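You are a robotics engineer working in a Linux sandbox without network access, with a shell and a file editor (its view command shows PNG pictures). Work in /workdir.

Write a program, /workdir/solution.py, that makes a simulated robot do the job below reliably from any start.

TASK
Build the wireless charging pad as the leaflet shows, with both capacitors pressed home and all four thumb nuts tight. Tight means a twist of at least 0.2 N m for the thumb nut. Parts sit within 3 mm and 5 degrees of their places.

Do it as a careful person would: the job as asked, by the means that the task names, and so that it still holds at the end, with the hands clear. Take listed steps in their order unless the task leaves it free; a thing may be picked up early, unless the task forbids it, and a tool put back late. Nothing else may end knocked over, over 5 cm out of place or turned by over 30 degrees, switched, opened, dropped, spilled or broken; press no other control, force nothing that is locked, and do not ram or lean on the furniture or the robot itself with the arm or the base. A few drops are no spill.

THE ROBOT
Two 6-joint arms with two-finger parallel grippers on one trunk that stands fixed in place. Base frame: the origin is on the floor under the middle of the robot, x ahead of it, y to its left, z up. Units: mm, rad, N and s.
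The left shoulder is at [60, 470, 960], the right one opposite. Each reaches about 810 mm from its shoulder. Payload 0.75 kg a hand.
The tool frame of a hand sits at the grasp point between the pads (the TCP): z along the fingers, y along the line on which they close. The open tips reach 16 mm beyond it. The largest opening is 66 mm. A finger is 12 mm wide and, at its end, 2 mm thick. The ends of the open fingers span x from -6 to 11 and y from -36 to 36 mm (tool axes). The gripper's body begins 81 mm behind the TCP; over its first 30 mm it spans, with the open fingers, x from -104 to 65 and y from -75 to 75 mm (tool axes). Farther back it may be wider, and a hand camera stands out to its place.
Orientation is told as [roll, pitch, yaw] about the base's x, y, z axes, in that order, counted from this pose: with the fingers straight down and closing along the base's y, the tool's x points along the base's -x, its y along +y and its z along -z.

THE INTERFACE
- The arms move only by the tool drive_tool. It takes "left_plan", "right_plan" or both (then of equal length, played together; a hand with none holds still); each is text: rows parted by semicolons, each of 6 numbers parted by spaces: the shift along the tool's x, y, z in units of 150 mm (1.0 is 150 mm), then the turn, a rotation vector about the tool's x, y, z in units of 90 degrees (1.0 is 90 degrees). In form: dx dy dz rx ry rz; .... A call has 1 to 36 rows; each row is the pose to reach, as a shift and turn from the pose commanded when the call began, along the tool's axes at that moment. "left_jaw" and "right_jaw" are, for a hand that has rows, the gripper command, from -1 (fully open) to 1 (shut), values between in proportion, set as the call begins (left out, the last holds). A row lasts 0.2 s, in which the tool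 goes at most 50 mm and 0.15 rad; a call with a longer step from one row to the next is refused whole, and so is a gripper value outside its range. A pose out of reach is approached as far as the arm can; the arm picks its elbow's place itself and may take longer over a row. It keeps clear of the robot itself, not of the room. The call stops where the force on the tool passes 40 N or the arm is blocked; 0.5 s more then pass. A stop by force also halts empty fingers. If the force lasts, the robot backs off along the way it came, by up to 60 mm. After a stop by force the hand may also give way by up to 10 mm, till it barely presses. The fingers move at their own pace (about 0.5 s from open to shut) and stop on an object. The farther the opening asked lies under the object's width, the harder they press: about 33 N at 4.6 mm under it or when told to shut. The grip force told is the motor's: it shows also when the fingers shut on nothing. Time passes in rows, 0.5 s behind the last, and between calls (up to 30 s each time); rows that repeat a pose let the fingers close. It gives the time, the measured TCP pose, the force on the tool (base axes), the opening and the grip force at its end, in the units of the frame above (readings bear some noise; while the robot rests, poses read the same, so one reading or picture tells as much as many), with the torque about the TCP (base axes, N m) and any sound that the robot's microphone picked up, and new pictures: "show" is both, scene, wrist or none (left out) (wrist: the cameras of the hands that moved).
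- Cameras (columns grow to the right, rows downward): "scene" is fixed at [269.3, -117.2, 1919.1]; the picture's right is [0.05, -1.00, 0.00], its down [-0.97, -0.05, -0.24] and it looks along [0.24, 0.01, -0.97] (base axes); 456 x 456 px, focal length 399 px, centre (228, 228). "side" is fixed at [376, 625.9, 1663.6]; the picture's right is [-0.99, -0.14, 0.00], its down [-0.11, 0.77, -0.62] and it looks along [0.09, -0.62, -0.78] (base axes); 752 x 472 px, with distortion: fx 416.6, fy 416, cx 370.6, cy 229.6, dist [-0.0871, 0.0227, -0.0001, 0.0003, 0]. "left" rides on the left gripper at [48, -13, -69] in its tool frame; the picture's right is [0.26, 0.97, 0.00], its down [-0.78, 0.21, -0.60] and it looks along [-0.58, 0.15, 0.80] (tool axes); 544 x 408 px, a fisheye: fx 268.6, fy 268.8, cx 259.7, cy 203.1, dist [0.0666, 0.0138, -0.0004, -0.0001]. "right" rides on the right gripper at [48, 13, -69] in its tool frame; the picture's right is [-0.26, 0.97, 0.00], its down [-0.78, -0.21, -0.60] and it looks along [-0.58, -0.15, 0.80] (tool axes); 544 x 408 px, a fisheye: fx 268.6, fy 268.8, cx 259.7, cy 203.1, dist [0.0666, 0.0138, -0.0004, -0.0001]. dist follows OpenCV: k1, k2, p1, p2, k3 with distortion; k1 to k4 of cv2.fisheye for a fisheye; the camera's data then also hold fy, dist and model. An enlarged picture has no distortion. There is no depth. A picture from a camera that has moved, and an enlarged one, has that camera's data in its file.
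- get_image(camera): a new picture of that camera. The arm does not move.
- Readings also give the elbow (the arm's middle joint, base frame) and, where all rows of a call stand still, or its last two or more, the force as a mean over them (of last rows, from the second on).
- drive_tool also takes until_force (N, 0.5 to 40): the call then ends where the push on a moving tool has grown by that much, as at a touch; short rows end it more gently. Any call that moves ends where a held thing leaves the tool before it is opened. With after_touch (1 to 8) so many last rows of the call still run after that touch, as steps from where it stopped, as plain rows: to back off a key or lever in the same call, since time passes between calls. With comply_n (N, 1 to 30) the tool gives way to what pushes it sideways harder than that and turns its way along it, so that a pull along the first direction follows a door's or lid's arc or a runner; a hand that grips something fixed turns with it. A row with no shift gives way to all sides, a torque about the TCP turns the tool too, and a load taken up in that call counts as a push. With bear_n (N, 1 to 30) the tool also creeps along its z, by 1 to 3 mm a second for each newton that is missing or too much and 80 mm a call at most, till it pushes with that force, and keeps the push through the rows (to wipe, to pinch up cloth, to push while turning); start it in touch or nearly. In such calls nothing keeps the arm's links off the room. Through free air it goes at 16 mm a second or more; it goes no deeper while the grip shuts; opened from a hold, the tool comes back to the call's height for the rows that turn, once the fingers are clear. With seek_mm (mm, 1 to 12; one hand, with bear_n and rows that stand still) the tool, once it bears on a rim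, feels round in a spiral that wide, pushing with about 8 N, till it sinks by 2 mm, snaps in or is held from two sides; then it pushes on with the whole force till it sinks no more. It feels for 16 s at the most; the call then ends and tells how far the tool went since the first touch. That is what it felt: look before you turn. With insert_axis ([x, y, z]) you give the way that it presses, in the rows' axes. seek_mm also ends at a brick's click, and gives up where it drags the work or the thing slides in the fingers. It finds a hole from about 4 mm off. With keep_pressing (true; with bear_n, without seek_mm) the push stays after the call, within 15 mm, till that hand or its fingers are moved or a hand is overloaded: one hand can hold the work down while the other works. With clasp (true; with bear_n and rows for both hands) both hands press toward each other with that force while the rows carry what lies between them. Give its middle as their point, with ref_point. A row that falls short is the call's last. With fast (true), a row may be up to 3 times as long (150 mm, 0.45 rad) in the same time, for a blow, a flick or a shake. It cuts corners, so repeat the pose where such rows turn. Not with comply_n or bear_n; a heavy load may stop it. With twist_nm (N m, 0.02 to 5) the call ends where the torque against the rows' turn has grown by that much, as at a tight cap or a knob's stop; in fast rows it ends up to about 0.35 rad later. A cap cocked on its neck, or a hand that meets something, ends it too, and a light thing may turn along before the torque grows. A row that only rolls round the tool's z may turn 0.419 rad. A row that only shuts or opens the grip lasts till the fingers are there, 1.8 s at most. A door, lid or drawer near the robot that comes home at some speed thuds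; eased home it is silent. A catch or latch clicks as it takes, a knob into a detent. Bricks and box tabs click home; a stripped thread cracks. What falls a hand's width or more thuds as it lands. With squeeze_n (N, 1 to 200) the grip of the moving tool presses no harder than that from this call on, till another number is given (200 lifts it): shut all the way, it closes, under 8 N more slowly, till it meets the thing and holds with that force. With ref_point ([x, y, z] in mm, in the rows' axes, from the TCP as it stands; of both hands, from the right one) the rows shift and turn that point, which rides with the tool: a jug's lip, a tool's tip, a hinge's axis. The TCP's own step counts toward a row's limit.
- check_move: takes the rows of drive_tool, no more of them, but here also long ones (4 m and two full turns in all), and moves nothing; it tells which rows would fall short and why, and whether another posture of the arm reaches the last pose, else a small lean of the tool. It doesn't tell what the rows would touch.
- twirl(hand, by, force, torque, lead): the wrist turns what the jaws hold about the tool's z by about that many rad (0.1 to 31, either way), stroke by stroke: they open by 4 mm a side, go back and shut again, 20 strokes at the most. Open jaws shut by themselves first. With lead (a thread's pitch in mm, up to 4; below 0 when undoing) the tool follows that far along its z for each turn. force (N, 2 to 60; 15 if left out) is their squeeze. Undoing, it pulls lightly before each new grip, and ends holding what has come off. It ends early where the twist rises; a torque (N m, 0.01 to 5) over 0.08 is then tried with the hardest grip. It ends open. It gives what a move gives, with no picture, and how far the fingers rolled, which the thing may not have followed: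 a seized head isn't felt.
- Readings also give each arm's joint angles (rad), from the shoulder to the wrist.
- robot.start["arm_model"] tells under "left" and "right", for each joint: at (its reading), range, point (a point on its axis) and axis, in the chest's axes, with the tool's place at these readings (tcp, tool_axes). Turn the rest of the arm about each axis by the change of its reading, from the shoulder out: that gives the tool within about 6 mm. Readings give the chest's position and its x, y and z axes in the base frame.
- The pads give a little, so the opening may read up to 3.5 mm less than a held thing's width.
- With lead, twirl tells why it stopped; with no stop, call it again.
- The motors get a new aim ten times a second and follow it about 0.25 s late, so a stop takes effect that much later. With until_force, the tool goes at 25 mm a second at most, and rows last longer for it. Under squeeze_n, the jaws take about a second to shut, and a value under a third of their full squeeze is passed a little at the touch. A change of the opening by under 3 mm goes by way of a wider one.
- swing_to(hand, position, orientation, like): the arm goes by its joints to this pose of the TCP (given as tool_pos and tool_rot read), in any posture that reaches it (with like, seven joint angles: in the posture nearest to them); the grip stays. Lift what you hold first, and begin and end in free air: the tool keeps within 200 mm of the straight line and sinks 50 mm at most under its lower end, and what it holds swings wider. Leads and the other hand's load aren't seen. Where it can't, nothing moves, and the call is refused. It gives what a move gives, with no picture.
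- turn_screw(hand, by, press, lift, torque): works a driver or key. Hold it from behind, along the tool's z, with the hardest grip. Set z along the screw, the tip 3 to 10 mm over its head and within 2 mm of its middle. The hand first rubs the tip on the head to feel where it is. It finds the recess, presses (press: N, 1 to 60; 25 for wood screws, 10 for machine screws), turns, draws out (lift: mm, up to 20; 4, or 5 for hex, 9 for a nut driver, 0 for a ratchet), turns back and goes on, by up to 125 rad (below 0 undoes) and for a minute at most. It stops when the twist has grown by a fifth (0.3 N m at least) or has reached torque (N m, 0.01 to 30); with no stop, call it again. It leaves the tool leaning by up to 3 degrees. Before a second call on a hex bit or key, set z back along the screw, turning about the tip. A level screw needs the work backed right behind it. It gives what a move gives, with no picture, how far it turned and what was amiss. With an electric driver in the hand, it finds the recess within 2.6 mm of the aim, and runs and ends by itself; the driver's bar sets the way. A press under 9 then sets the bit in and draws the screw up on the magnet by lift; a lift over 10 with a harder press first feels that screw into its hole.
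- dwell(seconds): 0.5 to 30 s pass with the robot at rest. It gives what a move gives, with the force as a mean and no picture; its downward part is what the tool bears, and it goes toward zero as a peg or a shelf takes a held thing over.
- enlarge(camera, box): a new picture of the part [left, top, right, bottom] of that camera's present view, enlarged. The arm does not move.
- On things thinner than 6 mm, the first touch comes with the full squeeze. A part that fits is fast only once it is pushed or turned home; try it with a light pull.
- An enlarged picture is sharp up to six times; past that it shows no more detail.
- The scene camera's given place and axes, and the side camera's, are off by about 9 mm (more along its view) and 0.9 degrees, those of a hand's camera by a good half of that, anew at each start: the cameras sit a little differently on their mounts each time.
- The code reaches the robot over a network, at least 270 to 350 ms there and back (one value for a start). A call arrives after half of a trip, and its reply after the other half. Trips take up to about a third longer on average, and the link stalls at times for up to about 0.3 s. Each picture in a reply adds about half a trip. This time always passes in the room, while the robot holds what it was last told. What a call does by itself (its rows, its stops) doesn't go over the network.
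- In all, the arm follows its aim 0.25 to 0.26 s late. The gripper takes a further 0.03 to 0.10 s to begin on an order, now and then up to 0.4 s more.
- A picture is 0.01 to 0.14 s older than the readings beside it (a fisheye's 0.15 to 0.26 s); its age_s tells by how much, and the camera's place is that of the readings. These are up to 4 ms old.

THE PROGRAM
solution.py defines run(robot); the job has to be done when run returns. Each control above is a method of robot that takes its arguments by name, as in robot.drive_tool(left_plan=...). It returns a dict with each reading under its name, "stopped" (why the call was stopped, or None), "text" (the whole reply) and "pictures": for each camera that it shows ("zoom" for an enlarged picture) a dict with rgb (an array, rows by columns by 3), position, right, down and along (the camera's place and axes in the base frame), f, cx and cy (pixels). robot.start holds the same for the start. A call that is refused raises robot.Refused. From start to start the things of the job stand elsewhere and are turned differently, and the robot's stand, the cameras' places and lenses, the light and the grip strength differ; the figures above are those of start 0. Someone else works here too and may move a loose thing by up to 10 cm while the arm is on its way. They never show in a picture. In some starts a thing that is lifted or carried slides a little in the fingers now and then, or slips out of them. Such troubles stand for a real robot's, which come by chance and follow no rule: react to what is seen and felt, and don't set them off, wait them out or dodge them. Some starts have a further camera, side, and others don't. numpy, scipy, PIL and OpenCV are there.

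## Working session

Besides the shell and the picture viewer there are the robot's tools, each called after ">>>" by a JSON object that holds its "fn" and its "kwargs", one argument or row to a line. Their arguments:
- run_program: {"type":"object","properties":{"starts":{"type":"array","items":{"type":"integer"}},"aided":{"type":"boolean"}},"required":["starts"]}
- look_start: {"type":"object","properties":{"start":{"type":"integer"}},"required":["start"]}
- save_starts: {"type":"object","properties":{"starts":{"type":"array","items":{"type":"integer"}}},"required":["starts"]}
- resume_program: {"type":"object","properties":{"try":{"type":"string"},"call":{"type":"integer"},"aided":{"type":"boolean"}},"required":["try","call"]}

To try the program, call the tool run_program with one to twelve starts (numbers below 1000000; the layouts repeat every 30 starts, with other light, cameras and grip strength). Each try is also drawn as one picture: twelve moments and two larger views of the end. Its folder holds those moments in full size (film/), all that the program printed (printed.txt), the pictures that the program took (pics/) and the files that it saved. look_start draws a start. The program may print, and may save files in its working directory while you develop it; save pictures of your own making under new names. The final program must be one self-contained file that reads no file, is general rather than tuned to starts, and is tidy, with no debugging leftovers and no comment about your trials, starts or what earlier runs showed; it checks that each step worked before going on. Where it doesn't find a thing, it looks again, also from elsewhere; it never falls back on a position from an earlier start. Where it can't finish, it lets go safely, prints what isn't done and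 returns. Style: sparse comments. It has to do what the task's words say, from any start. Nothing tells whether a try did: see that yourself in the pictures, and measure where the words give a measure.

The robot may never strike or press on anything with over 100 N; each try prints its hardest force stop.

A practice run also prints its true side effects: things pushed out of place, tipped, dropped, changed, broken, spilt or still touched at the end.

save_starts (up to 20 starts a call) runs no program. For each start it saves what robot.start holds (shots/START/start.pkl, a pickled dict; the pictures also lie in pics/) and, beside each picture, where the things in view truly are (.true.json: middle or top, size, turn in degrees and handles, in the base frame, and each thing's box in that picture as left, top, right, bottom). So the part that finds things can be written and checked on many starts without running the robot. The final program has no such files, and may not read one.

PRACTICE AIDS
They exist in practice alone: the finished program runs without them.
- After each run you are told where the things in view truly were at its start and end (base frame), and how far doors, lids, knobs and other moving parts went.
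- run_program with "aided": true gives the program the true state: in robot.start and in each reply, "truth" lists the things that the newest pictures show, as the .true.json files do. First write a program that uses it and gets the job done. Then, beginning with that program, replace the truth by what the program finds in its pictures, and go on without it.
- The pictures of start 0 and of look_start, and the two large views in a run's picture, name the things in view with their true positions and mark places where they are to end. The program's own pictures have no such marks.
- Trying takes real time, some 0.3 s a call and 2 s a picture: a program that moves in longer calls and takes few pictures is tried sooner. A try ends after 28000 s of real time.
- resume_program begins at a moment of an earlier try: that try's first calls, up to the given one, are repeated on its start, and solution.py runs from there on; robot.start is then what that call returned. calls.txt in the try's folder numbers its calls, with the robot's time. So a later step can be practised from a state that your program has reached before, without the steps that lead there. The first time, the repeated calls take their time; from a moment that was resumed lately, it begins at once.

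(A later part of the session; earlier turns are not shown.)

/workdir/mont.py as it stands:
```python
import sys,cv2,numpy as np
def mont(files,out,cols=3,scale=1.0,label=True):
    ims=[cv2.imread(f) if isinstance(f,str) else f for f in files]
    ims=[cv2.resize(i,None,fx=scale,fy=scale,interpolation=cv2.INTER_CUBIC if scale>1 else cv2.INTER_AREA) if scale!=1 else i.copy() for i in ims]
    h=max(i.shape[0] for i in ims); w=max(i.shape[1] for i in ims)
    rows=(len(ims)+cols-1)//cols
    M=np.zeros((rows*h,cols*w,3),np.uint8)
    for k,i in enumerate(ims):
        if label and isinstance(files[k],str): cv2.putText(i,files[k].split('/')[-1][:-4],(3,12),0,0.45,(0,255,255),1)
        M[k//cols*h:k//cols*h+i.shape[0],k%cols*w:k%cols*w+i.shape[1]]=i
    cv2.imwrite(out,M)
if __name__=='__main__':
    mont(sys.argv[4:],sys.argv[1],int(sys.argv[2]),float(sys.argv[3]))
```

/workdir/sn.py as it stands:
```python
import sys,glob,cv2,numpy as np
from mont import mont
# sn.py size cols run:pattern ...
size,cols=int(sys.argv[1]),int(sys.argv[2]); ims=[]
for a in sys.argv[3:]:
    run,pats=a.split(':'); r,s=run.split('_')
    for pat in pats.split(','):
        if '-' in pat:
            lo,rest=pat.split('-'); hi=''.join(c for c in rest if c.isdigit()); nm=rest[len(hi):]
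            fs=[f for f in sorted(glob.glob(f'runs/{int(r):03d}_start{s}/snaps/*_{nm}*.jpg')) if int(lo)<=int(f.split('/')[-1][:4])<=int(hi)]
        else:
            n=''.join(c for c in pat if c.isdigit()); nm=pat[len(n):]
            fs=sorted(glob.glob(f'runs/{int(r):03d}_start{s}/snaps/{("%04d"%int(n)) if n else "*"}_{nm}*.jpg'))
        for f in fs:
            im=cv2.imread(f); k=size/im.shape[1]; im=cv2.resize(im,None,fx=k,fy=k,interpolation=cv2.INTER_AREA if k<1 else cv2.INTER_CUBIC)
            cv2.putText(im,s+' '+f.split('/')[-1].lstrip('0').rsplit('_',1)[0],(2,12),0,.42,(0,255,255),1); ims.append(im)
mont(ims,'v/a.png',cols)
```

>>> {"fn": "run_program", "kwargs": {
  "starts": [3,4,19,0,2,7]
}}

```text
start 3: the program ran to its end; ended at 503 s after 114 calls; force stops 0; side effects: none; picture: runs/020_start3/film.png
truly, at the start (base frame, mm): pad base middle [446.0, -54.0, 774.0], turned -93.0 degrees; ferrite bar middle [280.0, 403.0, 746.0], turned -79.0 degrees; ferrite bar middle [394.0, 302.0, 751.0], turned -5.0 degrees; ferrite bar middle [623.0, 181.0, 746.0], turned 0.0 degrees; ferrite bar middle [511.0, 381.0, 746.0], turned 162.0 degrees; ferrite bar middle [280.0, -123.0, 746.0], turned 88.0 degrees; ferrite bar middle [325.0, 251.0, 751.0], turned -153.0 degrees; copper coil middle [481.0, 160.0, 757.0], turned -90.0 degrees; clear cover middle [491.0, -325.0, 770.0], turned -90.0 degrees; spacer middle [441.0, -444.0, 765.0], turned -134.0 degrees; spacer middle [309.0, -261.0, 765.0], turned -72.0 degrees; spacer middle [349.0, -256.0, 765.0], turned 2.0 degrees; spacer middle [564.0, -206.0, 765.0], turned 76.0 degrees; film capacitor middle [346.0, 407.0, 758.0], turned 77.0 degrees; film capacitor middle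 [653.0, 273.0, 758.0], turned 53.0 degrees; thumb nut middle [265.0, -491.0, 747.0], turned -5.0 degrees
truly, at the end (base frame, mm): pad base middle [446.0, -54.0, 774.0], turned -93.0 degrees; ferrite bar middle [280.0, 403.0, 746.0], turned -79.0 degrees; ferrite bar middle [394.0, 302.0, 751.0], turned -5.0 degrees; ferrite bar middle [623.0, 181.0, 746.0], turned 0.0 degrees; ferrite bar middle [511.0, 381.0, 746.0], turned 162.0 degrees; ferrite bar middle [280.0, -123.0, 746.0], turned 88.0 degrees; ferrite bar middle [325.0, 251.0, 751.0], turned -153.0 degrees; copper coil middle [481.0, 160.0, 757.0], turned -90.0 degrees; clear cover middle [491.0, -325.0, 770.0], turned -90.0 degrees; spacer middle [441.0, -444.0, 765.0], turned -134.0 degrees; spacer middle [309.0, -261.0, 765.0], turned -72.0 degrees; spacer middle [349.0, -256.0, 765.0], turned 2.0 degrees; spacer middle [564.0, -206.0, 765.0], turned 76.0 degrees; film capacitor middle [346.0, 407.0, 758.0], turned 77.0 degrees; film capacitor middle [653.0, 273.0, 758.0], turned 53.0 degrees; thumb nut middle [265.0, -491.0, 747.0], turned -5.0 degrees
Not done: there is no room for the base.

start 4: the program ran to its end; ended at 1350 s after 420 calls; force stops 6, the hardest at 43 N; side effects: none; picture: runs/020_start4/film.png
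truly, at the start (base frame, mm): pad base middle [589.0, 78.0, 774.0], turned -88.0 degrees; ferrite bar middle [489.0, 391.0, 751.0], turned 140.0 degrees; ferrite bar middle [704.0, 513.0, 746.0], turned -1.0 degrees; ferrite bar middle [573.0, 538.0, 746.0], turned -68.0 degrees; ferrite bar middle [420.0, 85.0, 746.0], turned 118.0 degrees; ferrite bar middle [476.0, 254.0, 751.0], turned -81.0 degrees; ferrite bar middle [432.0, 178.0, 746.0], turned -152.0 degrees; copper coil middle [631.0, 310.0, 757.0], turned -90.0 degrees; clear cover middle [641.0, -175.0, 770.0], turned -90.0 degrees; spacer middle [422.0, -194.0, 760.0], turned -52.0 degrees; spacer middle [503.0, -234.0, 765.0], turned -102.0 degrees; spacer middle [419.0, -107.0, 760.0], turned 158.0 degrees; spacer middle [396.0, -154.0, 760.0], turned 65.0 degrees; film capacitor middle [470.0, 533.0, 758.0], turned -17.0 degrees; film capacitor middle [568.0, 436.0, 763.0], turned -113.0 degrees; thumb nut middle [424.0, -339.0, 747.0], turned 62.0 degrees
truly, at the end (base frame, mm): pad base middle [484.0, 57.0, 774.0], turned -87.0 degrees; ferrite bar middle [428.0, 75.0, 762.0], turned 153.0 degrees; ferrite bar middle [704.0, 513.0, 746.0], turned -1.0 degrees; ferrite bar middle [570.0, 545.0, 746.0], turned -68.0 degrees; ferrite bar middle [415.0, 188.0, 746.0], turned 135.0 degrees; ferrite bar middle [458.0, 103.0, 757.0], turned -87.0 degrees; ferrite bar middle [421.0, 31.0, 757.0], turned 33.0 degrees; copper coil middle [638.0, 308.0, 757.0], turned -90.0 degrees; clear cover middle [641.0, -175.0, 770.0], turned -90.0 degrees; spacer middle [422.0, -194.0, 760.0], turned -52.0 degrees; spacer middle [503.0, -234.0, 765.0], turned -102.0 degrees; spacer middle [419.0, -107.0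, 760.0], turned 158.0 degrees; spacer middle [396.0, -154.0, 760.0], turned 65.0 degrees; film capacitor middle [470.0, 533.0, 758.0], turned -17.0 degrees; film capacitor middle [574.0, 434.0, 763.0], turned -112.0 degrees; thumb nut middle [424.0, -339.0, 747.0], turned 62.0 degrees
Not done: not every ferrite bar is in place.

start 19: the program ran to its end; ended at 588 s after 153 calls; force stops 0; side effects: none; picture: runs/020_start19/film.png
truly, at the start (base frame, mm): pad base middle [502.0, 55.0, 774.0], turned -90.0 degrees; ferrite bar middle [304.0, 318.0, 746.0], turned 111.0 degrees; ferrite bar middle [325.0, 102.0, 746.0], turned 60.0 degrees; ferrite bar middle [445.0, 377.0, 751.0], turned 82.0 degrees; ferrite bar middle [453.0, 495.0, 746.0], turned 71.0 degrees; ferrite bar middle [301.0, -21.0, 746.0], turned -86.0 degrees; ferrite bar middle [374.0, 386.0, 751.0], turned -101.0 degrees; copper coil middle [531.0, 260.0, 757.0], turned -90.0 degrees; clear cover middle [541.0, -225.0, 770.0], turned -90.0 degrees; spacer middle [383.0, -80.0, 760.0], turned 74.0 degrees; spacer middle [295.0, -275.0, 760.0], turned -175.0 degrees; spacer middle [358.0, -221.0, 765.0], turned 156.0 degrees; spacer middle [340.0, -15.0, 760.0], turned -51.0 degrees; film capacitor middle [367.0, 468.0, 750.0], turned 179.0 degrees; film capacitor middle [537.0, 438.0, 764.0], turned 157.0 degrees; thumb nut middle [337.0, 38.0, 747.0], turned 132.0 degrees
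truly, at the end (base frame, mm): pad base middle [502.0, 55.0, 774.0], turned -90.0 degrees; ferrite bar middle [304.0, 318.0, 746.0], turned 111.0 degrees; ferrite bar middle [377.0, 214.0, 751.0], turned 135.0 degrees; ferrite bar middle [445.0, 377.0, 751.0], turned 82.0 degrees; ferrite bar middle [453.0, 495.0, 746.0], turned 71.0 degrees; ferrite bar middle [392.0, -123.0, 751.0], turned -179.0 degrees; ferrite bar middle [374.0, 386.0, 751.0], turned -101.0 degrees; copper coil middle [531.0, 260.0, 757.0], turned -90.0 degrees; clear cover middle [541.0, -225.0, 770.0], turned -90.0 degrees; spacer middle [434.0, -117.0, 765.0], turned 76.0 degrees; spacer middle [295.0, -275.0, 760.0], turned -175.0 degrees; spacer middle [358.0, -221.0, 765.0], turned 156.0 degrees; spacer middle [308.0, -105.0, 760.0], turned -50.0 degrees; film capacitor middle [367.0, 468.0, 750.0], turned 179.0 degrees; film capacitor middle [537.0, 438.0, 764.0], turned 157.0 degrees; thumb nut middle [337.0, 38.0, 747.0], turned 132.0 degrees
Not done: there is no room for the base.

start 0: the program ran to its end; ended at 1408 s after 480 calls; force stops 0; side effects: none; picture: runs/020_start0/film.png
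truly, at the start (base frame, mm): pad base middle [600.0, -60.0, 774.0], turned -90.0 degrees; ferrite bar middle [557.0, 282.0, 751.0], turned 179.0 degrees; ferrite bar middle [474.0, 133.0, 751.0], turned 28.0 degrees; ferrite bar middle [730.0, 383.0, 746.0], turned -82.0 degrees; ferrite bar middle [401.0, 302.0, 746.0], turned -122.0 degrees; ferrite bar middle [573.0, 381.0, 746.0], turned 62.0 degrees; ferrite bar middle [411.0, -14.0, 746.0], turned 66.0 degrees; copper coil middle [637.0, 164.0, 757.0], turned -4.0 degrees; clear cover middle [641.0, -325.0, 770.0], turned -90.0 degrees; spacer middle [433.0, -94.0, 760.0], turned 159.0 degrees; spacer middle [501.0, -393.0, 765.0], turned -157.0 degrees; spacer middle [548.0, -177.0, 760.0], turned 69.0 degrees; spacer middle [533.0, -525.0, 760.0], turned -164.0 degrees; film capacitor middle [493.0, 328.0, 764.0], turned -77.0 degrees; film capacitor middle [648.0, 379.0, 758.0], turned -49.0 degrees; thumb nut middle [527.0, -272.0, 752.0], turned 39.0 degrees
truly, at the end (base frame, mm): pad base middle [483.0, -28.0, 774.0], turned -93.0 degrees; ferrite bar middle [557.0, 282.0, 751.0], turned 179.0 degrees; ferrite bar middle [474.0, 133.0, 751.0], turned 28.0 degrees; ferrite bar middle [730.0, 383.0, 746.0], turned -82.0 degrees; ferrite bar middle [401.0, 302.0, 746.0], turned -122.0 degrees; ferrite bar middle [573.0, 381.0, 746.0], turned 62.0 degrees; ferrite bar middle [486.0, -265.0, 751.0], turned 31.0 degrees; copper coil middle [637.0, 164.0, 757.0], turned -4.0 degrees; clear cover middle [641.0, -325.0, 770.0], turned -90.0 degrees; spacer middle [398.0, -23.0, 771.0], turned 167.0 degrees; spacer middle [410.0, -145.0, 760.0], turned -118.0 degrees; spacer middle [525.0, -104.0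, 771.0], turned 89.0 degrees; spacer middle [385.0, -97.0, 771.0], turned -109.0 degrees; film capacitor middle [493.0, 328.0, 764.0], turned -77.0 degrees; film capacitor middle [648.0, 379.0, 758.0], turned -49.0 degrees; thumb nut middle [527.0, -272.0, 752.0], turned 39.0 degrees
Not done: not every spacer is in place.

start 2: the program ran to its end; ended at 1339 s after 455 calls; force stops 0; side effects: none; picture: runs/020_start2/film.png
truly, at the start (base frame, mm): pad base middle [500.0, 40.0, 774.0], turned -90.0 degrees; ferrite bar middle [586.0, 156.0, 746.0], turned -173.0 degrees; ferrite bar middle [611.0, 467.0, 746.0], turned -129.0 degrees; ferrite bar middle [352.0, 491.0, 746.0], turned 31.0 degrees; ferrite bar middle [448.0, 374.0, 751.0], turned -50.0 degrees; ferrite bar middle [699.0, 371.0, 746.0], turned 100.0 degrees; ferrite bar middle [307.0, 428.0, 746.0], turned 115.0 degrees; copper coil middle [531.0, 260.0, 757.0], turned -90.0 degrees; clear cover middle [541.0, -225.0, 770.0], turned -90.0 degrees; spacer middle [571.0, -403.0, 760.0], turned 76.0 degrees; spacer middle [601.0, -107.0, 765.0], turned 134.0 degrees; spacer middle [355.0, 102.0, 760.0], turned 174.0 degrees; spacer middle [494.0, -368.0, 760.0], turned -3.0 degrees; film capacitor middle [360.0, 354.0, 763.0], turned -44.0 degrees; film capacitor middle [525.0, 514.0, 758.0], turned -32.0 degrees; thumb nut middle [320.0, -15.0, 747.0], turned -109.0 degrees
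truly, at the end (base frame, mm): pad base middle [412.0, 9.0, 774.0], turned -89.0 degrees; ferrite bar middle [586.0, 156.0, 746.0], turned -173.0 degrees; ferrite bar middle [611.0, 467.0, 746.0], turned -129.0 degrees; ferrite bar middle [352.0, 491.0, 746.0], turned 31.0 degrees; ferrite bar middle [448.0, 374.0, 751.0], turned -50.0 degrees; ferrite bar middle [699.0, 371.0, 746.0], turned 100.0 degrees; ferrite bar middle [307.0, 428.0, 746.0], turned 115.0 degrees; copper coil middle [531.0, 260.0, 757.0], turned -90.0 degrees; clear cover middle [389.0, 8.0, 802.0], turned -89.0 degrees; spacer middle [460.0, -64.0, 771.0], turned 108.0 degrees; spacer middle [317.0, 81.0, 771.0], turned 169.0 degrees; spacer middle [457.0, 83.0, 771.0], turned -171.0 degrees; spacer middle [319.0, -67.0, 771.0], turned 49.0 degrees; film capacitor middle [360.0, 354.0, 763.0], turned -44.0 degrees; film capacitor middle [525.0, 514.0, 758.0], turned -32.0 degrees; thumb nut middle [343.0, 43.0, 802.0], turned -112.0 degrees
Not done: not every thumb nut is in place.

start 7: the program ran to its end; ended at 1339 s after 442 calls; force stops 0; side effects: none; picture: runs/020_start7/film.png
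truly, at the start (base frame, mm): pad base middle [477.0, -6.0, 774.0], turned -89.0 degrees; ferrite bar middle [304.0, 290.0, 746.0], turned 92.0 degrees; ferrite bar middle [392.0, 461.0, 746.0], turned 126.0 degrees; ferrite bar middle [401.0, 251.0, 751.0], turned 147.0 degrees; ferrite bar middle [584.0, 429.0, 746.0], turned 18.0 degrees; ferrite bar middle [399.0, 337.0, 751.0], turned 176.0 degrees; ferrite bar middle [391.0, 191.0, 751.0], turned 140.0 degrees; copper coil middle [531.0, 210.0, 757.0], turned -90.0 degrees; clear cover middle [541.0, -275.0, 770.0], turned -90.0 degrees; spacer middle [540.0, -473.0, 760.0], turned -139.0 degrees; spacer middle [450.0, -128.0, 760.0], turned 120.0 degrees; spacer middle [317.0, -391.0, 760.0], turned 117.0 degrees; spacer middle [297.0, -318.0, 760.0], turned -165.0 degrees; film capacitor middle [671.0, 290.0, 758.0], turned 109.0 degrees; film capacitor middle [496.0, 368.0, 764.0], turned -17.0 degrees; thumb nut middle [303.0, -219.0, 747.0], turned -121.0 degrees
truly, at the end (base frame, mm): pad base middle [409.0, 8.0, 774.0], turned -87.0 degrees; ferrite bar middle [304.0, 290.0, 746.0], turned 92.0 degrees; ferrite bar middle [392.0, 461.0, 746.0], turned 126.0 degrees; ferrite bar middle [401.0, 251.0, 751.0], turned 147.0 degrees; ferrite bar middle [584.0, 429.0, 746.0], turned 18.0 degrees; ferrite bar middle [399.0, 337.0, 751.0], turned 176.0 degrees; ferrite bar middle [391.0, 191.0, 751.0], turned 140.0 degrees; copper coil middle [531.0, 210.0, 757.0], turned -90.0 degrees; clear cover middle [542.0, -278.0, 770.0], turned -90.0 degrees; spacer middle [451.0, 84.0, 771.0], turned -66.0 degrees; spacer middle [312.0, 77.0, 771.0], turned 140.0 degrees; spacer middle [319.0, -70.0, 771.0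], turned 165.0 degrees; spacer middle [458.0, -64.0, 771.0], turned 171.0 degrees; film capacitor middle [671.0, 290.0, 758.0], turned 109.0 degrees; film capacitor middle [496.0, 368.0, 764.0], turned -17.0 degrees; thumb nut middle [303.0, -219.0, 747.0], turned -121.0 degrees
Not done: not every cover is in place.
```

```bash
cd /workdir; cat > o.sh <<'EOF'
#!/bin/bash
# o.sh run start lo hi [grep -v pattern]
awk -v lo=$3 -v hi=$4 '$1>=lo && $1<=hi' runs/$(printf %03d $1)_start$2/out.txt | grep -v "CHECKPOINT" | grep -Ev "${5:-XXXX}" | sed -E 's/ t[0-9]+ / /; s/-0\.0/0/g; s/([ [])0\.0/\10/g; s/([ [-])0\./\1./g' | cut -c1-150
EOF
chmod +x o.sh; ./o.sh 20 3 32 45; echo; ./o.sh 20 19 32 200 'home|reached|held|shut|down|found' | head -30
```

```text
32 found coil .81/1.57 (462,169,745 t0)
32 found cover .72/1.40 (496,-317,759 t0)
32 found capacitor .81/1.54 (648,284,759 t3) .80/1.44 (338,413,761 t0)
32 found thumb nut .75/1.69 (272,-487,747 t0) .75/1.64 (320,-325,752 t0) .66/1.61 (284,23,747 t0) .64/1.58 (459,-168,747 t0)
32 found spacer .88/1.53 (448,-437,765 t0) .79/1.47 (567,-197,765 t0) .82/1.45 (313,-256,765 t0) .88/1.45 (353,-251,765 t0)
32 found ferrite bar .96/1.64 (619,191,746 t0) .80/1.51 (273,408,746 t0) .88/1.51 (388,309,751 t0) .75/1.48 (281,-118,746 t0) .82/1.47 (320,257,751 t0
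32 carry thumb nut l(284,23,747 t0) w25 l0 q1.17 g9 -> l(354,122,752 t0) w25 l0 q1.41 g9 stop
34 refit thumb nut .38 201 True [.1 .5 .1 0 0 0]
37 found thumb nut .68/1.64 (284,23,747 t0)
37 carry thumb nut l(284,23,747 t0) w25 l0 q1.17 g9 -> l(354,122,752 t0) w25 l0 q1.41 g9 stop
38 refit thumb nut .40 202 True [-.4 .6 .1 0 0 0]
41 found thumb nut .72/1.69 (284,23,747 t0)
41 carry thumb nut l(284,23,747 t0) w25 l0 q1.17 g9 -> l(354,122,752 t0) w25 l0 q1.41 g9 stop
42 refit thumb nut .43 201 True [-.2 .4 0 0 0 0]
45 found thumb nut .75/1.71 (284,23,747 t0)
45 carry thumb nut l(284,23,747 t0) w25 l0 q1.17 g9 -> l(354,122,752 t0) w25 l0 q1.41 g9 stop

32 carry thumb nut r(464,-56,747 t0) w25 l15 q0.98 g9 -> r(388,-165,752 t0) w25 l15 q1.71 g9 stop
33 refit thumb nut .85 206 True [-.7 -.4 .4 .1 -.1 0]
43 refit thumb nut .73 204 True [.9 .3 .2 0 0 0]
43 carry thumb nut l(335,39,747 t0) w25 l0 q1.12 g9 -> l(376,213,752 t0) w25 l0 q1.66 g9 stop
45 refit thumb nut .33 202 True [0 .6 0 0 0 0]
48 carry spacer r(381,-80,760 t0) w16 l0 q1.15 g9 -> r(430,-117,765 t0) w16 l0 q1.11 g9 stop
50 refit spacer .85 193 True [-.7 .3 .1 .1 0 0]
60 refit spacer .90 215 True [.8 -.1 .2 -.1 .1 0]
60 carry spacer r(338,-15,760 t0) w16 l0 q0.97 g9 -> r(304,-105,760 t0) w16 l0 q1.50 g9 stop
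61 refit spacer .87 210 True [-.5 .5 .3 -.1 0 0]
71 refit spacer .90 213 True [1.1 .5 .2 0 .1 0]
71 carry ferrite bar l(323,102,746 t0) w50 l0 q1.45 g8 -> l(376,213,751 t0) w50 l0 q1.66 g8 stop
73 refit ferrite bar .11 204 True [3.6 -7.4 0 0 0 9.4]
76 carry ferrite bar r(299,-21,746 t0) w15 l0 q1.13 g9 -> r(388,-123,751 t0) w15 l0 q1.31 g9 stop
78 refit ferrite bar .79 178 True [-.6 .2 0 0 0 0]
88 refit ferrite bar .93 168 True [.1 0 .1 0 0 .4]
88 carry thumb nut l(335,39,747 t0) w25 l0 q1.12 g9 -> l(376,213,752 t0) w25 l0 q1.66 g9 stop
90 refit thumb nut .46 203 True [-.3 .2 .1 0 0 0]
93 carry ferrite bar l(354,104,746 t0) w15 l0 q1.37 g9 -> l(376,213,751 t0) w15 l0 q1.66 g9 stop
94 refit ferrite bar .80 230 True [.3 .4 -.1 0 -.1 .3]
104 refit ferrite bar .82 230 True [0 .1 0 0 0 -.2]
104 carry thumb nut l(335,39,747 t0) w25 l0 q1.12 g9 -> l(376,279,752 t0) w25 l0 q1.82 g9 stop
105 refit thumb nut .45 203 True [-.1 .1 .1 0 0 0]
108 carry thumb nut l(335,39,747 t0) w25 l0 q1.12 g9 -> l(376,279,752 t0) w25 l0 q1.82 g9 stop
109 refit thumb nut .39 203 True [.1 .2 .1 0 0 0]
112 carry thumb nut l(335,39,747 t0) w25 l0 q1.12 g9 -> l(376,279,752 t0) w25 l0 q1.82 g9 stop
113 refit thumb nut .41 204 True [.2 .4 .1 0 0 0]
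116 carry thumb nut l(335,39,747 t0) w25 l0 q1.12 g9 -> l(376,279,752 t0) w25 l0 q1.82 g9 stop
117 refit thumb nut .40 204 True [-.2 .6 .1 0 0 0]
120 carry thumb nut l(335,39,747 t0) w25 l0 q1.12 g9 -> l(376,279,752 t0) w25 l0 q1.82 g9 stop
```

```bash
cd /workdir; ./o.sh 20 4 85 135 'routes'
```

```text
85 base .88 700 [.6 -.3 .8 0 -.1 .1]
85 base .89 700 [-.5 -.2 .5 0 -.1 0]
85 inspect ferrite bar .69 398 [-.8 .6 2.2 -.9 -1.4 -.8]
88 found ferrite bar .82/1.37 (410,188,750 t79)
88 carry ferrite bar l(472,255,751 t0) w15 l0 q1.39 g9 -> l(412,79,757 t0) w15 l0 q1.02 g9 seat
89 refit ferrite bar .81 167 True [-.8 -.3 0 0 0 .2]
90 home l 1 [2.3 .1 .2 .2 0 .1] bias [1.5 -.9 0 0 0 .1] q2 1.40
91 home l 1 [-.4 -.6 .9 -.1 -.1 .3] bias [1.3 -1.1 .4 0 0 .2] q2 1.39
92 reached [.1 .8 -1.5 .3 .2 -.2]
93 shut 13.80 of 15 33.10
94 held .87 154 [-.3 .1 .1 -.1 -1.0 -.2] w 13.8
95 held .80 164 [0 .1 .1 .1 -.2 .4] w 13.8
95 base .85 425 [-.1 .2 .4 0 -.1 0]
96 home l 1 [-2.2 0 -2.6 -.2 .4 0] bias [.3 -1.1 -.8 0 0 .2] q2 .99
96 held .78 194 [0 0 -.8 .2 1.6 -.3] w 13.8
96 base .83 393 [-.1 0 .4 -.1 0 0]
96 lined up [1.7 -1.7 12.1 .4 1.0 .3]
97 home l 1 [-.3 -.3 -3.5 -.3 .4 -.3] bias [.2 -1.3 -2.1 0 0 .1] q2 1.04
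97 held .73 193 [-.1 0 .1 -.2 -.3 .1] w 13.8
97 base .80 383 [.3 -.1 .4 0 0 0]
97 lined up [.2 .1 12.2 -.1 -.9 .2]
98 lower .30 [1.2 -.6 11.3 -.4 -1.1 .2] [-6.4 6.4 18.8]
99 held .79 194 [0 -.1 .1 .2 1.4 .1] w 13.8
99 base .84 393 [0 .4 .7 0 -.1 0]
100 home l 1 [-.6 .5 -2.7 -.2 -.1 -.2] bias [-.1 -1.1 -3.3 0 0 0] q2 1.05
100 held .70 195 [.2 0 -.3 0 .4 -.2] w 13.8
100 base .80 375 [-.3 -.3 .4 -.1 -.1 0]
100 lined up [.2 -.4 12.1 .5 .2 .4]
101 lower .30 [2.2 -2.1 11.6 -.1 -.3 .3] [-3.0 3.5 19.5]
102 held .79 195 [-.2 0 .3 0 .2 .3] w 13.8
102 base .85 404 [.2 .3 .7 -.1 -.1 0]
103 home l 1 [-.6 .6 -2.4 0 .1 -.1] bias [-.3 -.8 -4.4 0 0 0] q2 1.07
103 held .75 198 [.2 -.1 -.5 .3 .5 -.4] w 13.8
103 base .80 373 [-.1 -.1 .1 0 -.1 0]
103 lined up [-.1 -.7 12.3 -.2 .6 .4]
104 home l 1 [0 -.5 -4.0 -.1 .4 .2] bias [-.3 -1.0 -5.7 0 0 0] q2 1.08
104 held .77 200 [-.1 .1 .3 0 -.1 .1] w 13.8
104 base .82 380 [.1 -.2 .4 -.1 -.1 0]
104 lined up [.3 .5 12.3 -.2 -.3 -.3]
105 lower .30 [1.0 .1 11.4 -.4 -.4 -.3] [-9.8 11.3 25.9]
106 held .78 200 [-.1 0 0 0 .2 0] w 13.8
106 base .86 385 [.2 -.1 .7 -.1 -.1 0]
107 home l 1 [1.3 .4 -2.5 0 -.3 .1] bias [.3 -.8 -6.9 0 0 .1] q2 1.08
107 held .73 201 [0 0 0 0 0 0] w 13.8
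107 base .80 373 [0 .3 .2 0 0 0]
107 lined up [-1.2 .5 11.8 .2 .1 0]
108 home l 1 [-1.2 -.8 -3.2 .2 .3 -.2] bias [-.3 -1.2 -8.2 0 0 0] q2 1.08
108 held .74 200 [0 0 0 .1 0 0] w 13.8
108 base .81 375 [-.1 -.3 .3 0 -.1 0]
108 lined up [1.5 -.2 11.9 -.4 -.1 .2]
109 home l 1 [.3 -1.0 -3.0 -.1 .1 0] bias [-.2 -1.6 -9.6 0 0 0] q2 1.08
109 held .76 201 [0 0 0 .1 -.2 0] w 13.8
109 base .81 370 [.1 .1 .2 0 0 0]
109 lined up [.6 .8 11.9 -.2 -.3 0]
110 lower .30 [.7 .5 11.5 -.3 -.4 0] [-8.5 10.8 29.3]
111 held .75 200 [0 -.1 .1 0 .7 0] w 13.8
111 base .84 394 [.1 -.2 .9 0 -.1 0]
112 home l 1 [2.0 -.6 -2.3 .1 -.4 .3] bias [.7 -1.9 -10.6 0 0 .1] q2 1.09
112 held .75 201 [.1 0 .1 .1 -.2 -.1] w 13.8
112 base .81 368 [0 .2 .2 0 0 0]
112 lined up [-.9 1.9 11.7 .1 .1 -.2]
113 home l 1 [-.7 .8 -3.1 0 .3 .2] bias [.4 -1.6 -11.9 0 0 .2] q2 1.09
113 held .78 200 [.2 -.1 -.4 0 .6 -.1] w 13.8
113 base .82 393 [0 .2 .3 0 -.1 0]
113 lined up [-.3 -1.2 12.1 0 .3 -.1]
114 home l 1 [-2.2 -.6 -3.3 0 .5 -.6] bias [-.6 -1.8 -13.3 0 0 -.1] q2 1.09
114 held .78 200 [-.2 .1 .2 -.2 -.4 .2] w 13.8
114 base .82 366 [-.1 -.2 .1 0 -.1 0]
114 lined up [2.1 -1.1 12.1 -.3 -.8 .5]
115 home l 1 [-1.2 4.6 -3.2 0 .7 .3] bias [-1.1 -.5 -14.6 0 0 0] q2 1.10
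115 held .81 197 [-.2 0 .5 0 -.3 -.1] w 13.8
115 base .85 416 [0 0 .1 0 0 0]
115 lined up [-2.5 -4.0 11.5 -.7 -.7 -.2]
116 lower .30 [-2.1 -4.2 11.1 -.7 -.8 -.3] [-12.0 10.3 33.8]
117 held .80 199 [.1 -.1 -.3 .1 .6 .2] w 13.8
117 base .84 463 [0 .1 1.0 0 -.2 0]
118 home l 1 [1.2 -1.7 -2.2 -.1 -.1 0] bias [-.6 -1.2 -15.7 0 0 0] q2 1.10
118 held .72 199 [-.1 .1 .1 .2 -.6 0] w 13.8
118 base .81 353 [.2 -.4 .4 0 -.1 0]
118 lined up [.4 2.5 11.6 -.3 -.5 0]
119 home l 1 [-1.4 3.7 -2.5 0 .4 .2] bias [-1.2 .1 -16.8 0 0 .1] q2 1.08
119 held .74 199 [.1 -.1 .1 -.1 .3 -.1] w 13.8
119 base .84 411 [0 .2 .1 0 -.1 0]
119 lined up [-1.9 -3.7 11.4 -.1 -.1 -.1]
120 home l 1 [-1.3 2.5 -2.5 0 .6 .2] bias [-1.8 1.2 -17.9 0 0 .2] q2 1.09
120 held .79 199 [.2 0 -.5 0 .6 -.1] w 13.8
120 base .84 405 [-.2 -.1 0 0 -.1 0]
120 lined up [-1.0 -2.5 11.9 -.1 .1 -.1]
121 home l 1 [-2.6 1.4 -3.3 0 1.1 -.3] bias [-3.0 1.9 -19.3 0 0 .1] q2 1.10
121 held .80 199 [-.2 0 .3 0 -.1 .1] w 13.8
121 base .85 390 [.3 .2 0 0 0 0]
121 lined up [.5 -3.1 11.8 -.9 -.8 .2]
122 TROUBLE the left arm was stopped: stopped in row 4 (left hand): the force on the tool passed its limit at 40 N (the readings are from after the st
125 held .79 199 [0 .1 .4 0 -.9 .3] w 13.8
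126 home l 1 [2.4 -2.3 6.7 .2 .2 0] bias [-1.9 .8 -17.9 0 0 0] q2 1.45
127 down [-.9 3.1 -.7 -.2 -.2 .1]
130 refit ferrite bar .83 168 True [.8 -.4 .1 0 0 .8]
130 carry ferrite bar l(471,258,751 t0) w15 l0 q1.40 g9 -> l(453,105,757 t0) w15 l0 q0.96 g9 seat
131 refit ferrite bar .81 167 True [-.1 0 .1 0 0 -.1]
132 home l 1 [2.7 -.8 18.8 0 -.2 .1] bias [-.7 .5 -16.6 0 0 .1] q2 1.41
133 home l 1 [1.3 -1.4 17.6 -.1 .1 -.1] bias [-.1 -.1 -15.2 0 0 0] q2 1.41
134 home l 1 [1.3 .7 15.9 -.2 .1 -.2] bias [.5 .2 -13.9 0 0 -.1] q2 1.41
135 reached [-2.0 .5 -.6 .1 0 .2]
```

```bash
cd /workdir; ./o.sh 20 4 70 85 'routes|base'; python3 sn.py 370 4 20_3:34,38 20_19:45,90 20_4:85i,94h,96h,97h
```

```text
70 refit ferrite bar .85 167 True [-.7 -.3 .1 0 0 .2]
71 home l 1 [1.0 -.8 1.9 .1 -.3 .2] bias [.6 -1.1 .1 0 0 .1] q2 1.55
73 reached [-1.8 1.4 -1.8 0 .3 -.3]
74 shut 13.80 of 15 33.00
75 held .81 185 [-.2 .2 .5 .1 -1.1 0] w 13.8
76 held .78 190 [0 0 .2 .1 -.1 .1] w 13.8
77 home l 1 [-.2 .6 -1.7 -.2 .1 -.2] bias [.5 -.9 -.6 0 0 0] q2 1.01
77 held .76 193 [0 0 -.5 .3 1.7 -.1] w 13.8
77 lined up [0 -.8 11.1 .7 1.4 .4]
78 home l 1 [-.2 0 1.2 -.2 -.1 0] bias [.5 -.9 -.1 0 0 0] q2 1.04
78 held .74 200 [0 0 .2 .1 0 0] w 13.8
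78 lined up [.2 0 7.1 .1 0 0]
79 lower .30 [.1 .3 1.8 0 -.2 0] [.1 -2.4 1.7]
80 lower -1.70 [-.2 .3 -.2 0 -.1 0] [-1.2 .6 3.2]
81 held .75 181 [0 0 .1 .2 -.2 0] w 13.8
81 in [-.3 .4 -.3 -.3 -.1 0]
85 inspect ferrite bar .69 398 [-.8 .6 2.2 -.9 -1.4 -.8]
```

View /workdir/v/a.png

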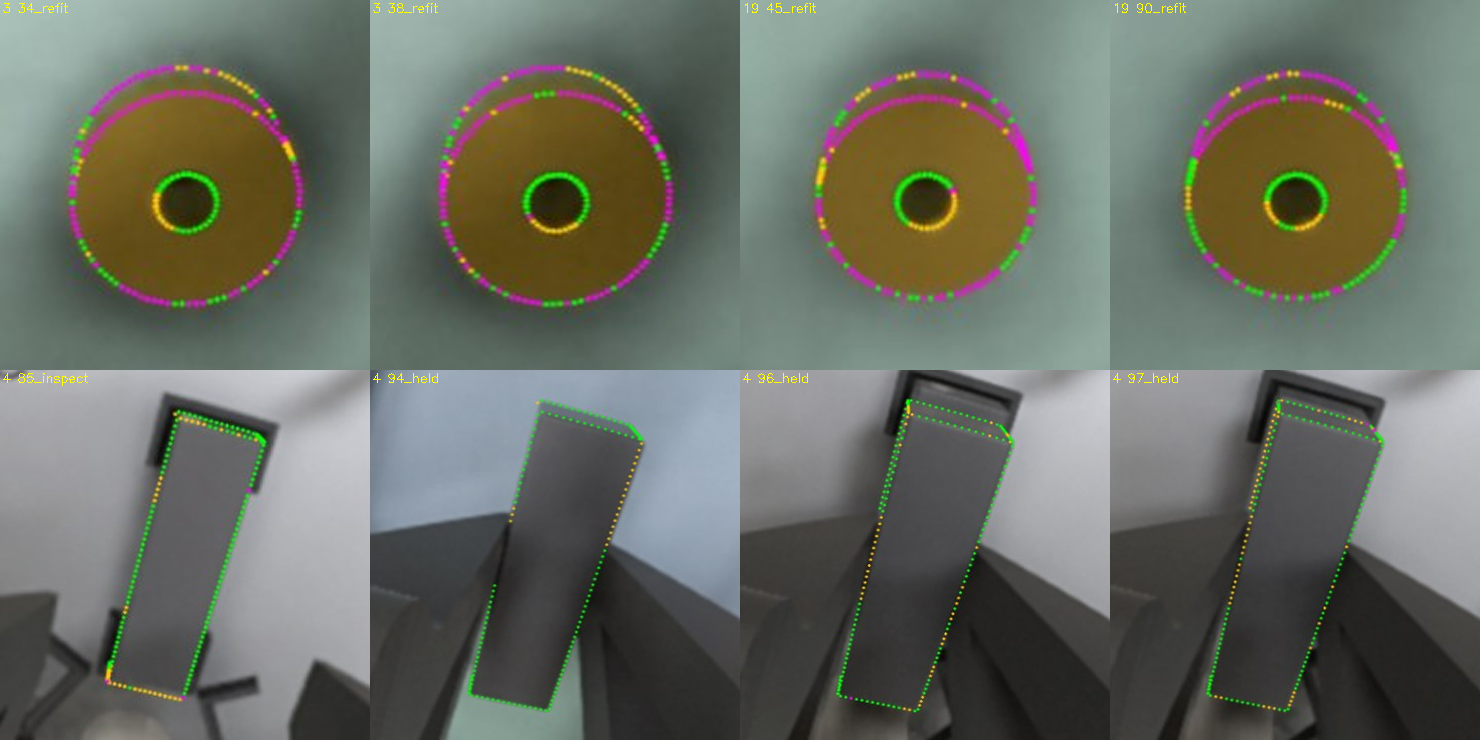

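```bash
cd /workdir; for s in 0 7 2; do echo == $s; grep -E "carry|inspect|TROUBLE|slide |HEARD" runs/020_start$s/out.txt | sed -E 's/-0\.0/0/g; s/([ [-])0\./\1./g; s/ q[0-9.]+ g[0-9]//g' | cut -c1-110 | awk '{k=$3 $4 $5 $6; if (k!=p) print; p=k}' | tail -n +4 | head -32; done
```

```text
== 0
65 t222 slide right 1.70 [-117.6 32.2 0 0 .0 -.1]
80 t255 carry spacer r(525,-526,760 t0) w16 l0 -> r(380,-98,771 t0) w16 l0 seat
106 t323 inspect spacer .88 344 [-.3 .7 -1.3 -.1 -.3 0]
106 t323 carry spacer r(542,-178,760 t0) w16 l12 -> r(521,-104,771 t0) w16 l12 seat
152 t463 carry spacer r(459,-150,760 t0) w16 l12 -> r(520,-104,771 t0) w16 l12 seat
199 t596 carry spacer r(494,-394,765 t0) w16 l12 -> r(520,-104,771 t0) w16 l12 seat
245 t731 carry spacer r(402,-261,760 t0) w16 l12 -> r(519,-105,771 t0) w16 l12 seat
246 t735 carry spacer r(398,-264,760 t0) w16 l12 -> r(519,-105,771 t0) w16 l12 seat
287 t853 carry spacer r(483,-324,765 t0) w16 l12 -> r(519,-105,771 t0) w16 l12 seat
313 t920 inspect spacer .76 363 [.1 -.7 0 .5 -.1 .0]
313 t920 carry spacer r(397,-152,760 t0) w16 l18 -> r(386,51,771 t0) w16 l18 seat
351 t1026 carry spacer r(417,-91,771 t0) w16 l18 -> r(387,50,771 t0) w16 l18 seat
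392 t1143 carry spacer r(463,-151,760 t0) w16 l18 -> r(387,50,771 t0) w16 l18 seat
435 t1271 carry spacer r(405,-144,760 t0) w16 l18 -> r(387,50,771 t0) w16 l18 seat
== 7
84 t260 inspect spacer .79 340 [.2 .6 -1.6 .0 -.1 0]
84 t260 carry spacer r(296,-323,760 t0) w16 l6 -> r(462,-70,771 t0) w16 l6 seat
122 t359 inspect spacer .79 383 [-1.3 .2 1.4 0 -.5 0]
122 t359 carry spacer r(536,-482,760 t0) w16 l18 -> r(317,73,771 t0) w16 l18 seat
163 t478 carry spacer l(325,2,771 t0) w16 l6 -> l(457,77,771 t0) w16 l6 seat
188 t542 inspect spacer .78 374 [-.5 .2 .1 .0 -.1 .0]
188 t542 carry spacer r(451,-135,760 t0) w16 l18 -> r(317,73,771 t0) w16 l18 seat
228 t652 carry spacer r(372,-118,760 t0) w16 l18 -> r(317,73,771 t0) w16 l18 seat
274 t770 inspect spacer .73 345 [.3 1.1 -.5 -.2 -.2 .0]
274 t770 carry cover r(541,-284,759 t0) w16 l12 -> r(390,1,791 t0) w16 l12 seat
292 t819 TROUBLE the base is not where it was
301 t848 carry cover r(540,-283,759 t0) w16 l12 -> r(390,1,791 t0) w16 l12 seat
309 t880 TROUBLE the base is not where it was
318 t910 carry cover r(540,-283,758 t0) w16 l12 -> r(390,1,791 t0) w16 l12 seat
325 t937 TROUBLE the base is not where it was
334 t967 carry cover r(540,-283,758 t0) w16 l12 -> r(390,1,791 t0) w16 l12 seat
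341 t995 TROUBLE the base is not where it was
350 t1024 carry cover r(540,-283,759 t0) w16 l12 -> r(390,1,791 t0) w16 l12 seat
357 t1052 TROUBLE the base is not where it was
366 t1081 carry cover r(539,-284,759 t0) w16 l12 -> r(390,1,791 t0) w16 l12 seat
382 t1127 TROUBLE the base is not where it was
391 t1156 carry cover r(541,-283,758 t0) w16 l12 -> r(390,1,791 t0) w16 l12 seat
398 t1184 TROUBLE the base is not where it was
407 t1213 carry cover r(542,-285,758 t0) w16 l12 -> r(390,1,791 t0) w16 l12 seat
416 t1246 TROUBLE the base is not where it was
425 t1275 carry cover r(542,-286,758 t0) w16 l12 -> r(389,1,791 t0) w16 l12 seat
432 t1302 TROUBLE the base is not where it was
== 2
68 t226 carry spacer r(505,-360,760 t0) w16 l0 -> r(324,-62,771 t0) w16 l0 seat
92 t287 inspect spacer .82 322 [.5 -.6 -.5 .2 -.4 0]
92 t287 carry spacer l(376,224,765 t0) w16 l6 -> l(458,91,771 t0) w16 l6 seat
121 t356 inspect spacer .79 310 [.9 -.5 -2.1 -.1 .9 .0]
121 t356 carry spacer r(583,-393,760 t0) w16 l12 -> r(463,-56,771 t0) w16 l12 seat
142 t410 inspect spacer .76 375 [-.1 0 .5 -.4 -.6 0]
142 t410 carry spacer r(606,-96,765 t0) w16 l30 -> r(318,86,771 t0) w16 l30 seat
165 t465 inspect spacer .81 339 [-.1 .7 -.9 -.3 -.1 .0]
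165 t465 carry cover r(549,-215,759 t0) w16 l18 -> r(391,15,791 t0) w16 l18 seat
182 t508 inspect cover .65 746 [-.5 .7 .1 -.1 .4 -.2]
182 t508 carry thumb nut r(391,-368,747 t0) w25 l0 -> r(324,-62,802 t0) w25 l0 seat
198 t556 inspect thumb nut .56 406 [-.5 -.4 7.0 1.4 .3 .0]
198 t556 carry thumb nut r(415,-168,752 t0) w25 l8 -> r(464,-56,802 t0) w25 l8 seat
216 t605 inspect thumb nut .72 408 [-.2 -.8 6.4 .0 -.8 0]
216 t605 carry thumb nut r(393,-111,752 t0) w25 l23 -> r(318,86,802 t0) w25 l23 seat
223 t628 TROUBLE the base is not where it was
232 t656 carry thumb nut l(357,-26,802 t0) w25 l15 -> l(458,91,802 t0) w25 l15 seat
238 t678 TROUBLE the base is not where it was
246 t700 carry thumb nut l(347,46,802 t0) w25 l8 -> l(458,91,802 t0) w25 l8 seat
252 t721 TROUBLE the base is not where it was
260 t743 carry thumb nut l(345,48,802 t0) w25 l8 -> l(458,92,802 t0) w25 l8 seat
266 t764 TROUBLE the base is not where it was
274 t786 carry thumb nut l(346,47,802 t0) w25 l8 -> l(458,91,802 t0) w25 l8 seat
278 t806 carry thumb nut l(346,46,802 t0) w25 l8 -> l(458,91,802 t0) w25 l8 seat
289 t834 carry thumb nut l(347,44,802 t0) w25 l8 -> l(458,91,802 t0) w25 l8 seat
295 t851 TROUBLE the base is not where it was
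303 t873 carry thumb nut l(345,46,802 t0) w25 l8 -> l(458,91,802 t0) w25 l8 seat
309 t894 TROUBLE the base is not where it was
317 t916 carry thumb nut l(346,49,802 t0) w25 l8 -> l(458,91,802 t0) w25 l8 seat
323 t938 TROUBLE the base is not where it was
331 t960 carry thumb nut l(347,48,802 t0) w25 l8 -> l(458,91,802 t0) w25 l8 seat
337 t981 TROUBLE the base is not where it was
```

```bash
cd /workdir; ./o.sh 20 0 107 128 'routes|base' | head -44;  python3 sn.py 500 3 20_7:292b,291h 20_2:223b,181h,176h,195h
```

```text
107 refit spacer .86 215 True [-1.1 -.1 0 0 0 0]
108 home r 1 [.6 -1.4 -.3 0 .2 -.3] bias [-.1 -.2 .2 0 0 .1] q2 1.07
109 home r 1 [0 .8 -.4 0 .1 0] bias [-.1 .1 0 0 0 .1] q2 1.06
110 reached [.7 -.6 .1 0 -.3 -.1]
111 shut 14.60 of 16 33.50
112 held .79 167 [-.7 0 -.3 .3 -.3 .7] w 14.6
113 held .75 167 [.3 .1 -.4 .2 -.4 -.1] w 14.6
114 home r 1 [1.2 -.7 4.6 -.2 -.3 .1] bias [.4 -.2 1.4 0 0 .1] q2 .83
114 held .77 167 [0 0 -.1 .1 -.2 -.5] w 14.6
114 lined up [-1.6 -.4 56.5 -.1 .1 .4]
115 home r 1 [1.1 1.1 3.5 .3 -.3 .2] bias [.9 .3 2.7 0 0 .2] q2 .83
115 held .79 167 [0 0 0 0 .1 -.5] w 14.6
115 lined up [-.2 -1.4 57.4 -.5 .1 .3]
116 home r 1 [-.3 -.1 1.8 -.1 -.2 -.1] bias [.8 .3 3.5 0 0 .1] q2 .82
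116 held .80 167 [0 0 0 0 0 -.3] w 14.6
116 lined up [.1 .4 59.2 0 .1 .4]
117 lower 52.50 [.3 1.6 57.9 .2 0 .4] [.8 .5 2.3]
118 held .80 167 [0 0 0 0 .1 -.1] w 14.6
119 home r 1 [-1.2 .3 -.2 .2 -.1 .1] bias [.2 .4 3.4 0 0 .2] q2 .81
119 held .78 167 [.1 0 -.1 .1 -.1 .2] w 14.6
119 lined up [1.4 .4 61.8 -.1 -.2 -.3]
120 home r 1 [1.3 1.1 3.4 .1 -.5 -.3] bias [.8 .9 4.8 0 0 0] q2 .82
120 held .82 167 [0 0 0 -.1 0 -.4] w 14.6
120 lined up [-.4 -1.6 57.4 -.3 .3 .7]
121 home r 1 [-.3 -.6 -.2 .1 -.3 -.1] bias [.6 .6 4.7 0 0 0] q2 .81
121 held .81 166 [0 0 0 0 0 -.4] w 14.6
121 lined up [-.2 .7 61.3 -.3 .2 .5]
122 lower 52.50 [.3 1.6 57.2 0 -.2 .5] [1.9 1.7 1.8]
123 held .76 166 [0 0 0 0 0 .2] w 14.6
124 home r 1 [1.0 .3 .5 .1 -.4 .1] bias [1.1 .7 4.9 0 0 0] q2 .82
124 held .80 166 [0 0 0 0 -.1 -.3] w 14.6
124 lined up [-.6 -1.1 60.7 -.3 .1 .2]
125 home r 1 [.5 .6 1.1 .1 -.5 0] bias [1.3 1.0 5.4 0 0 0] q2 .81
125 held .81 166 [0 0 0 0 0 -.1] w 14.6
125 lined up [0 -.9 60.0 -.4 .3 .1]
126 lower 52.50 [.5 .1 57.6 -.1 -.1 .1] [2.1 .9 2.6]
127 held .77 166 [0 0 0 0 0 .1] w 14.6
128 home r 1 [-1.6 .4 -2.8 0 -.4 .1] bias [.6 1.2 4.2 0 0 0] q2 .79
128 held .80 166 [0 0 0 .1 -.1 0] w 14.6
128 lined up [1.6 .5 64.1 -.3 .1 -.1]
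```

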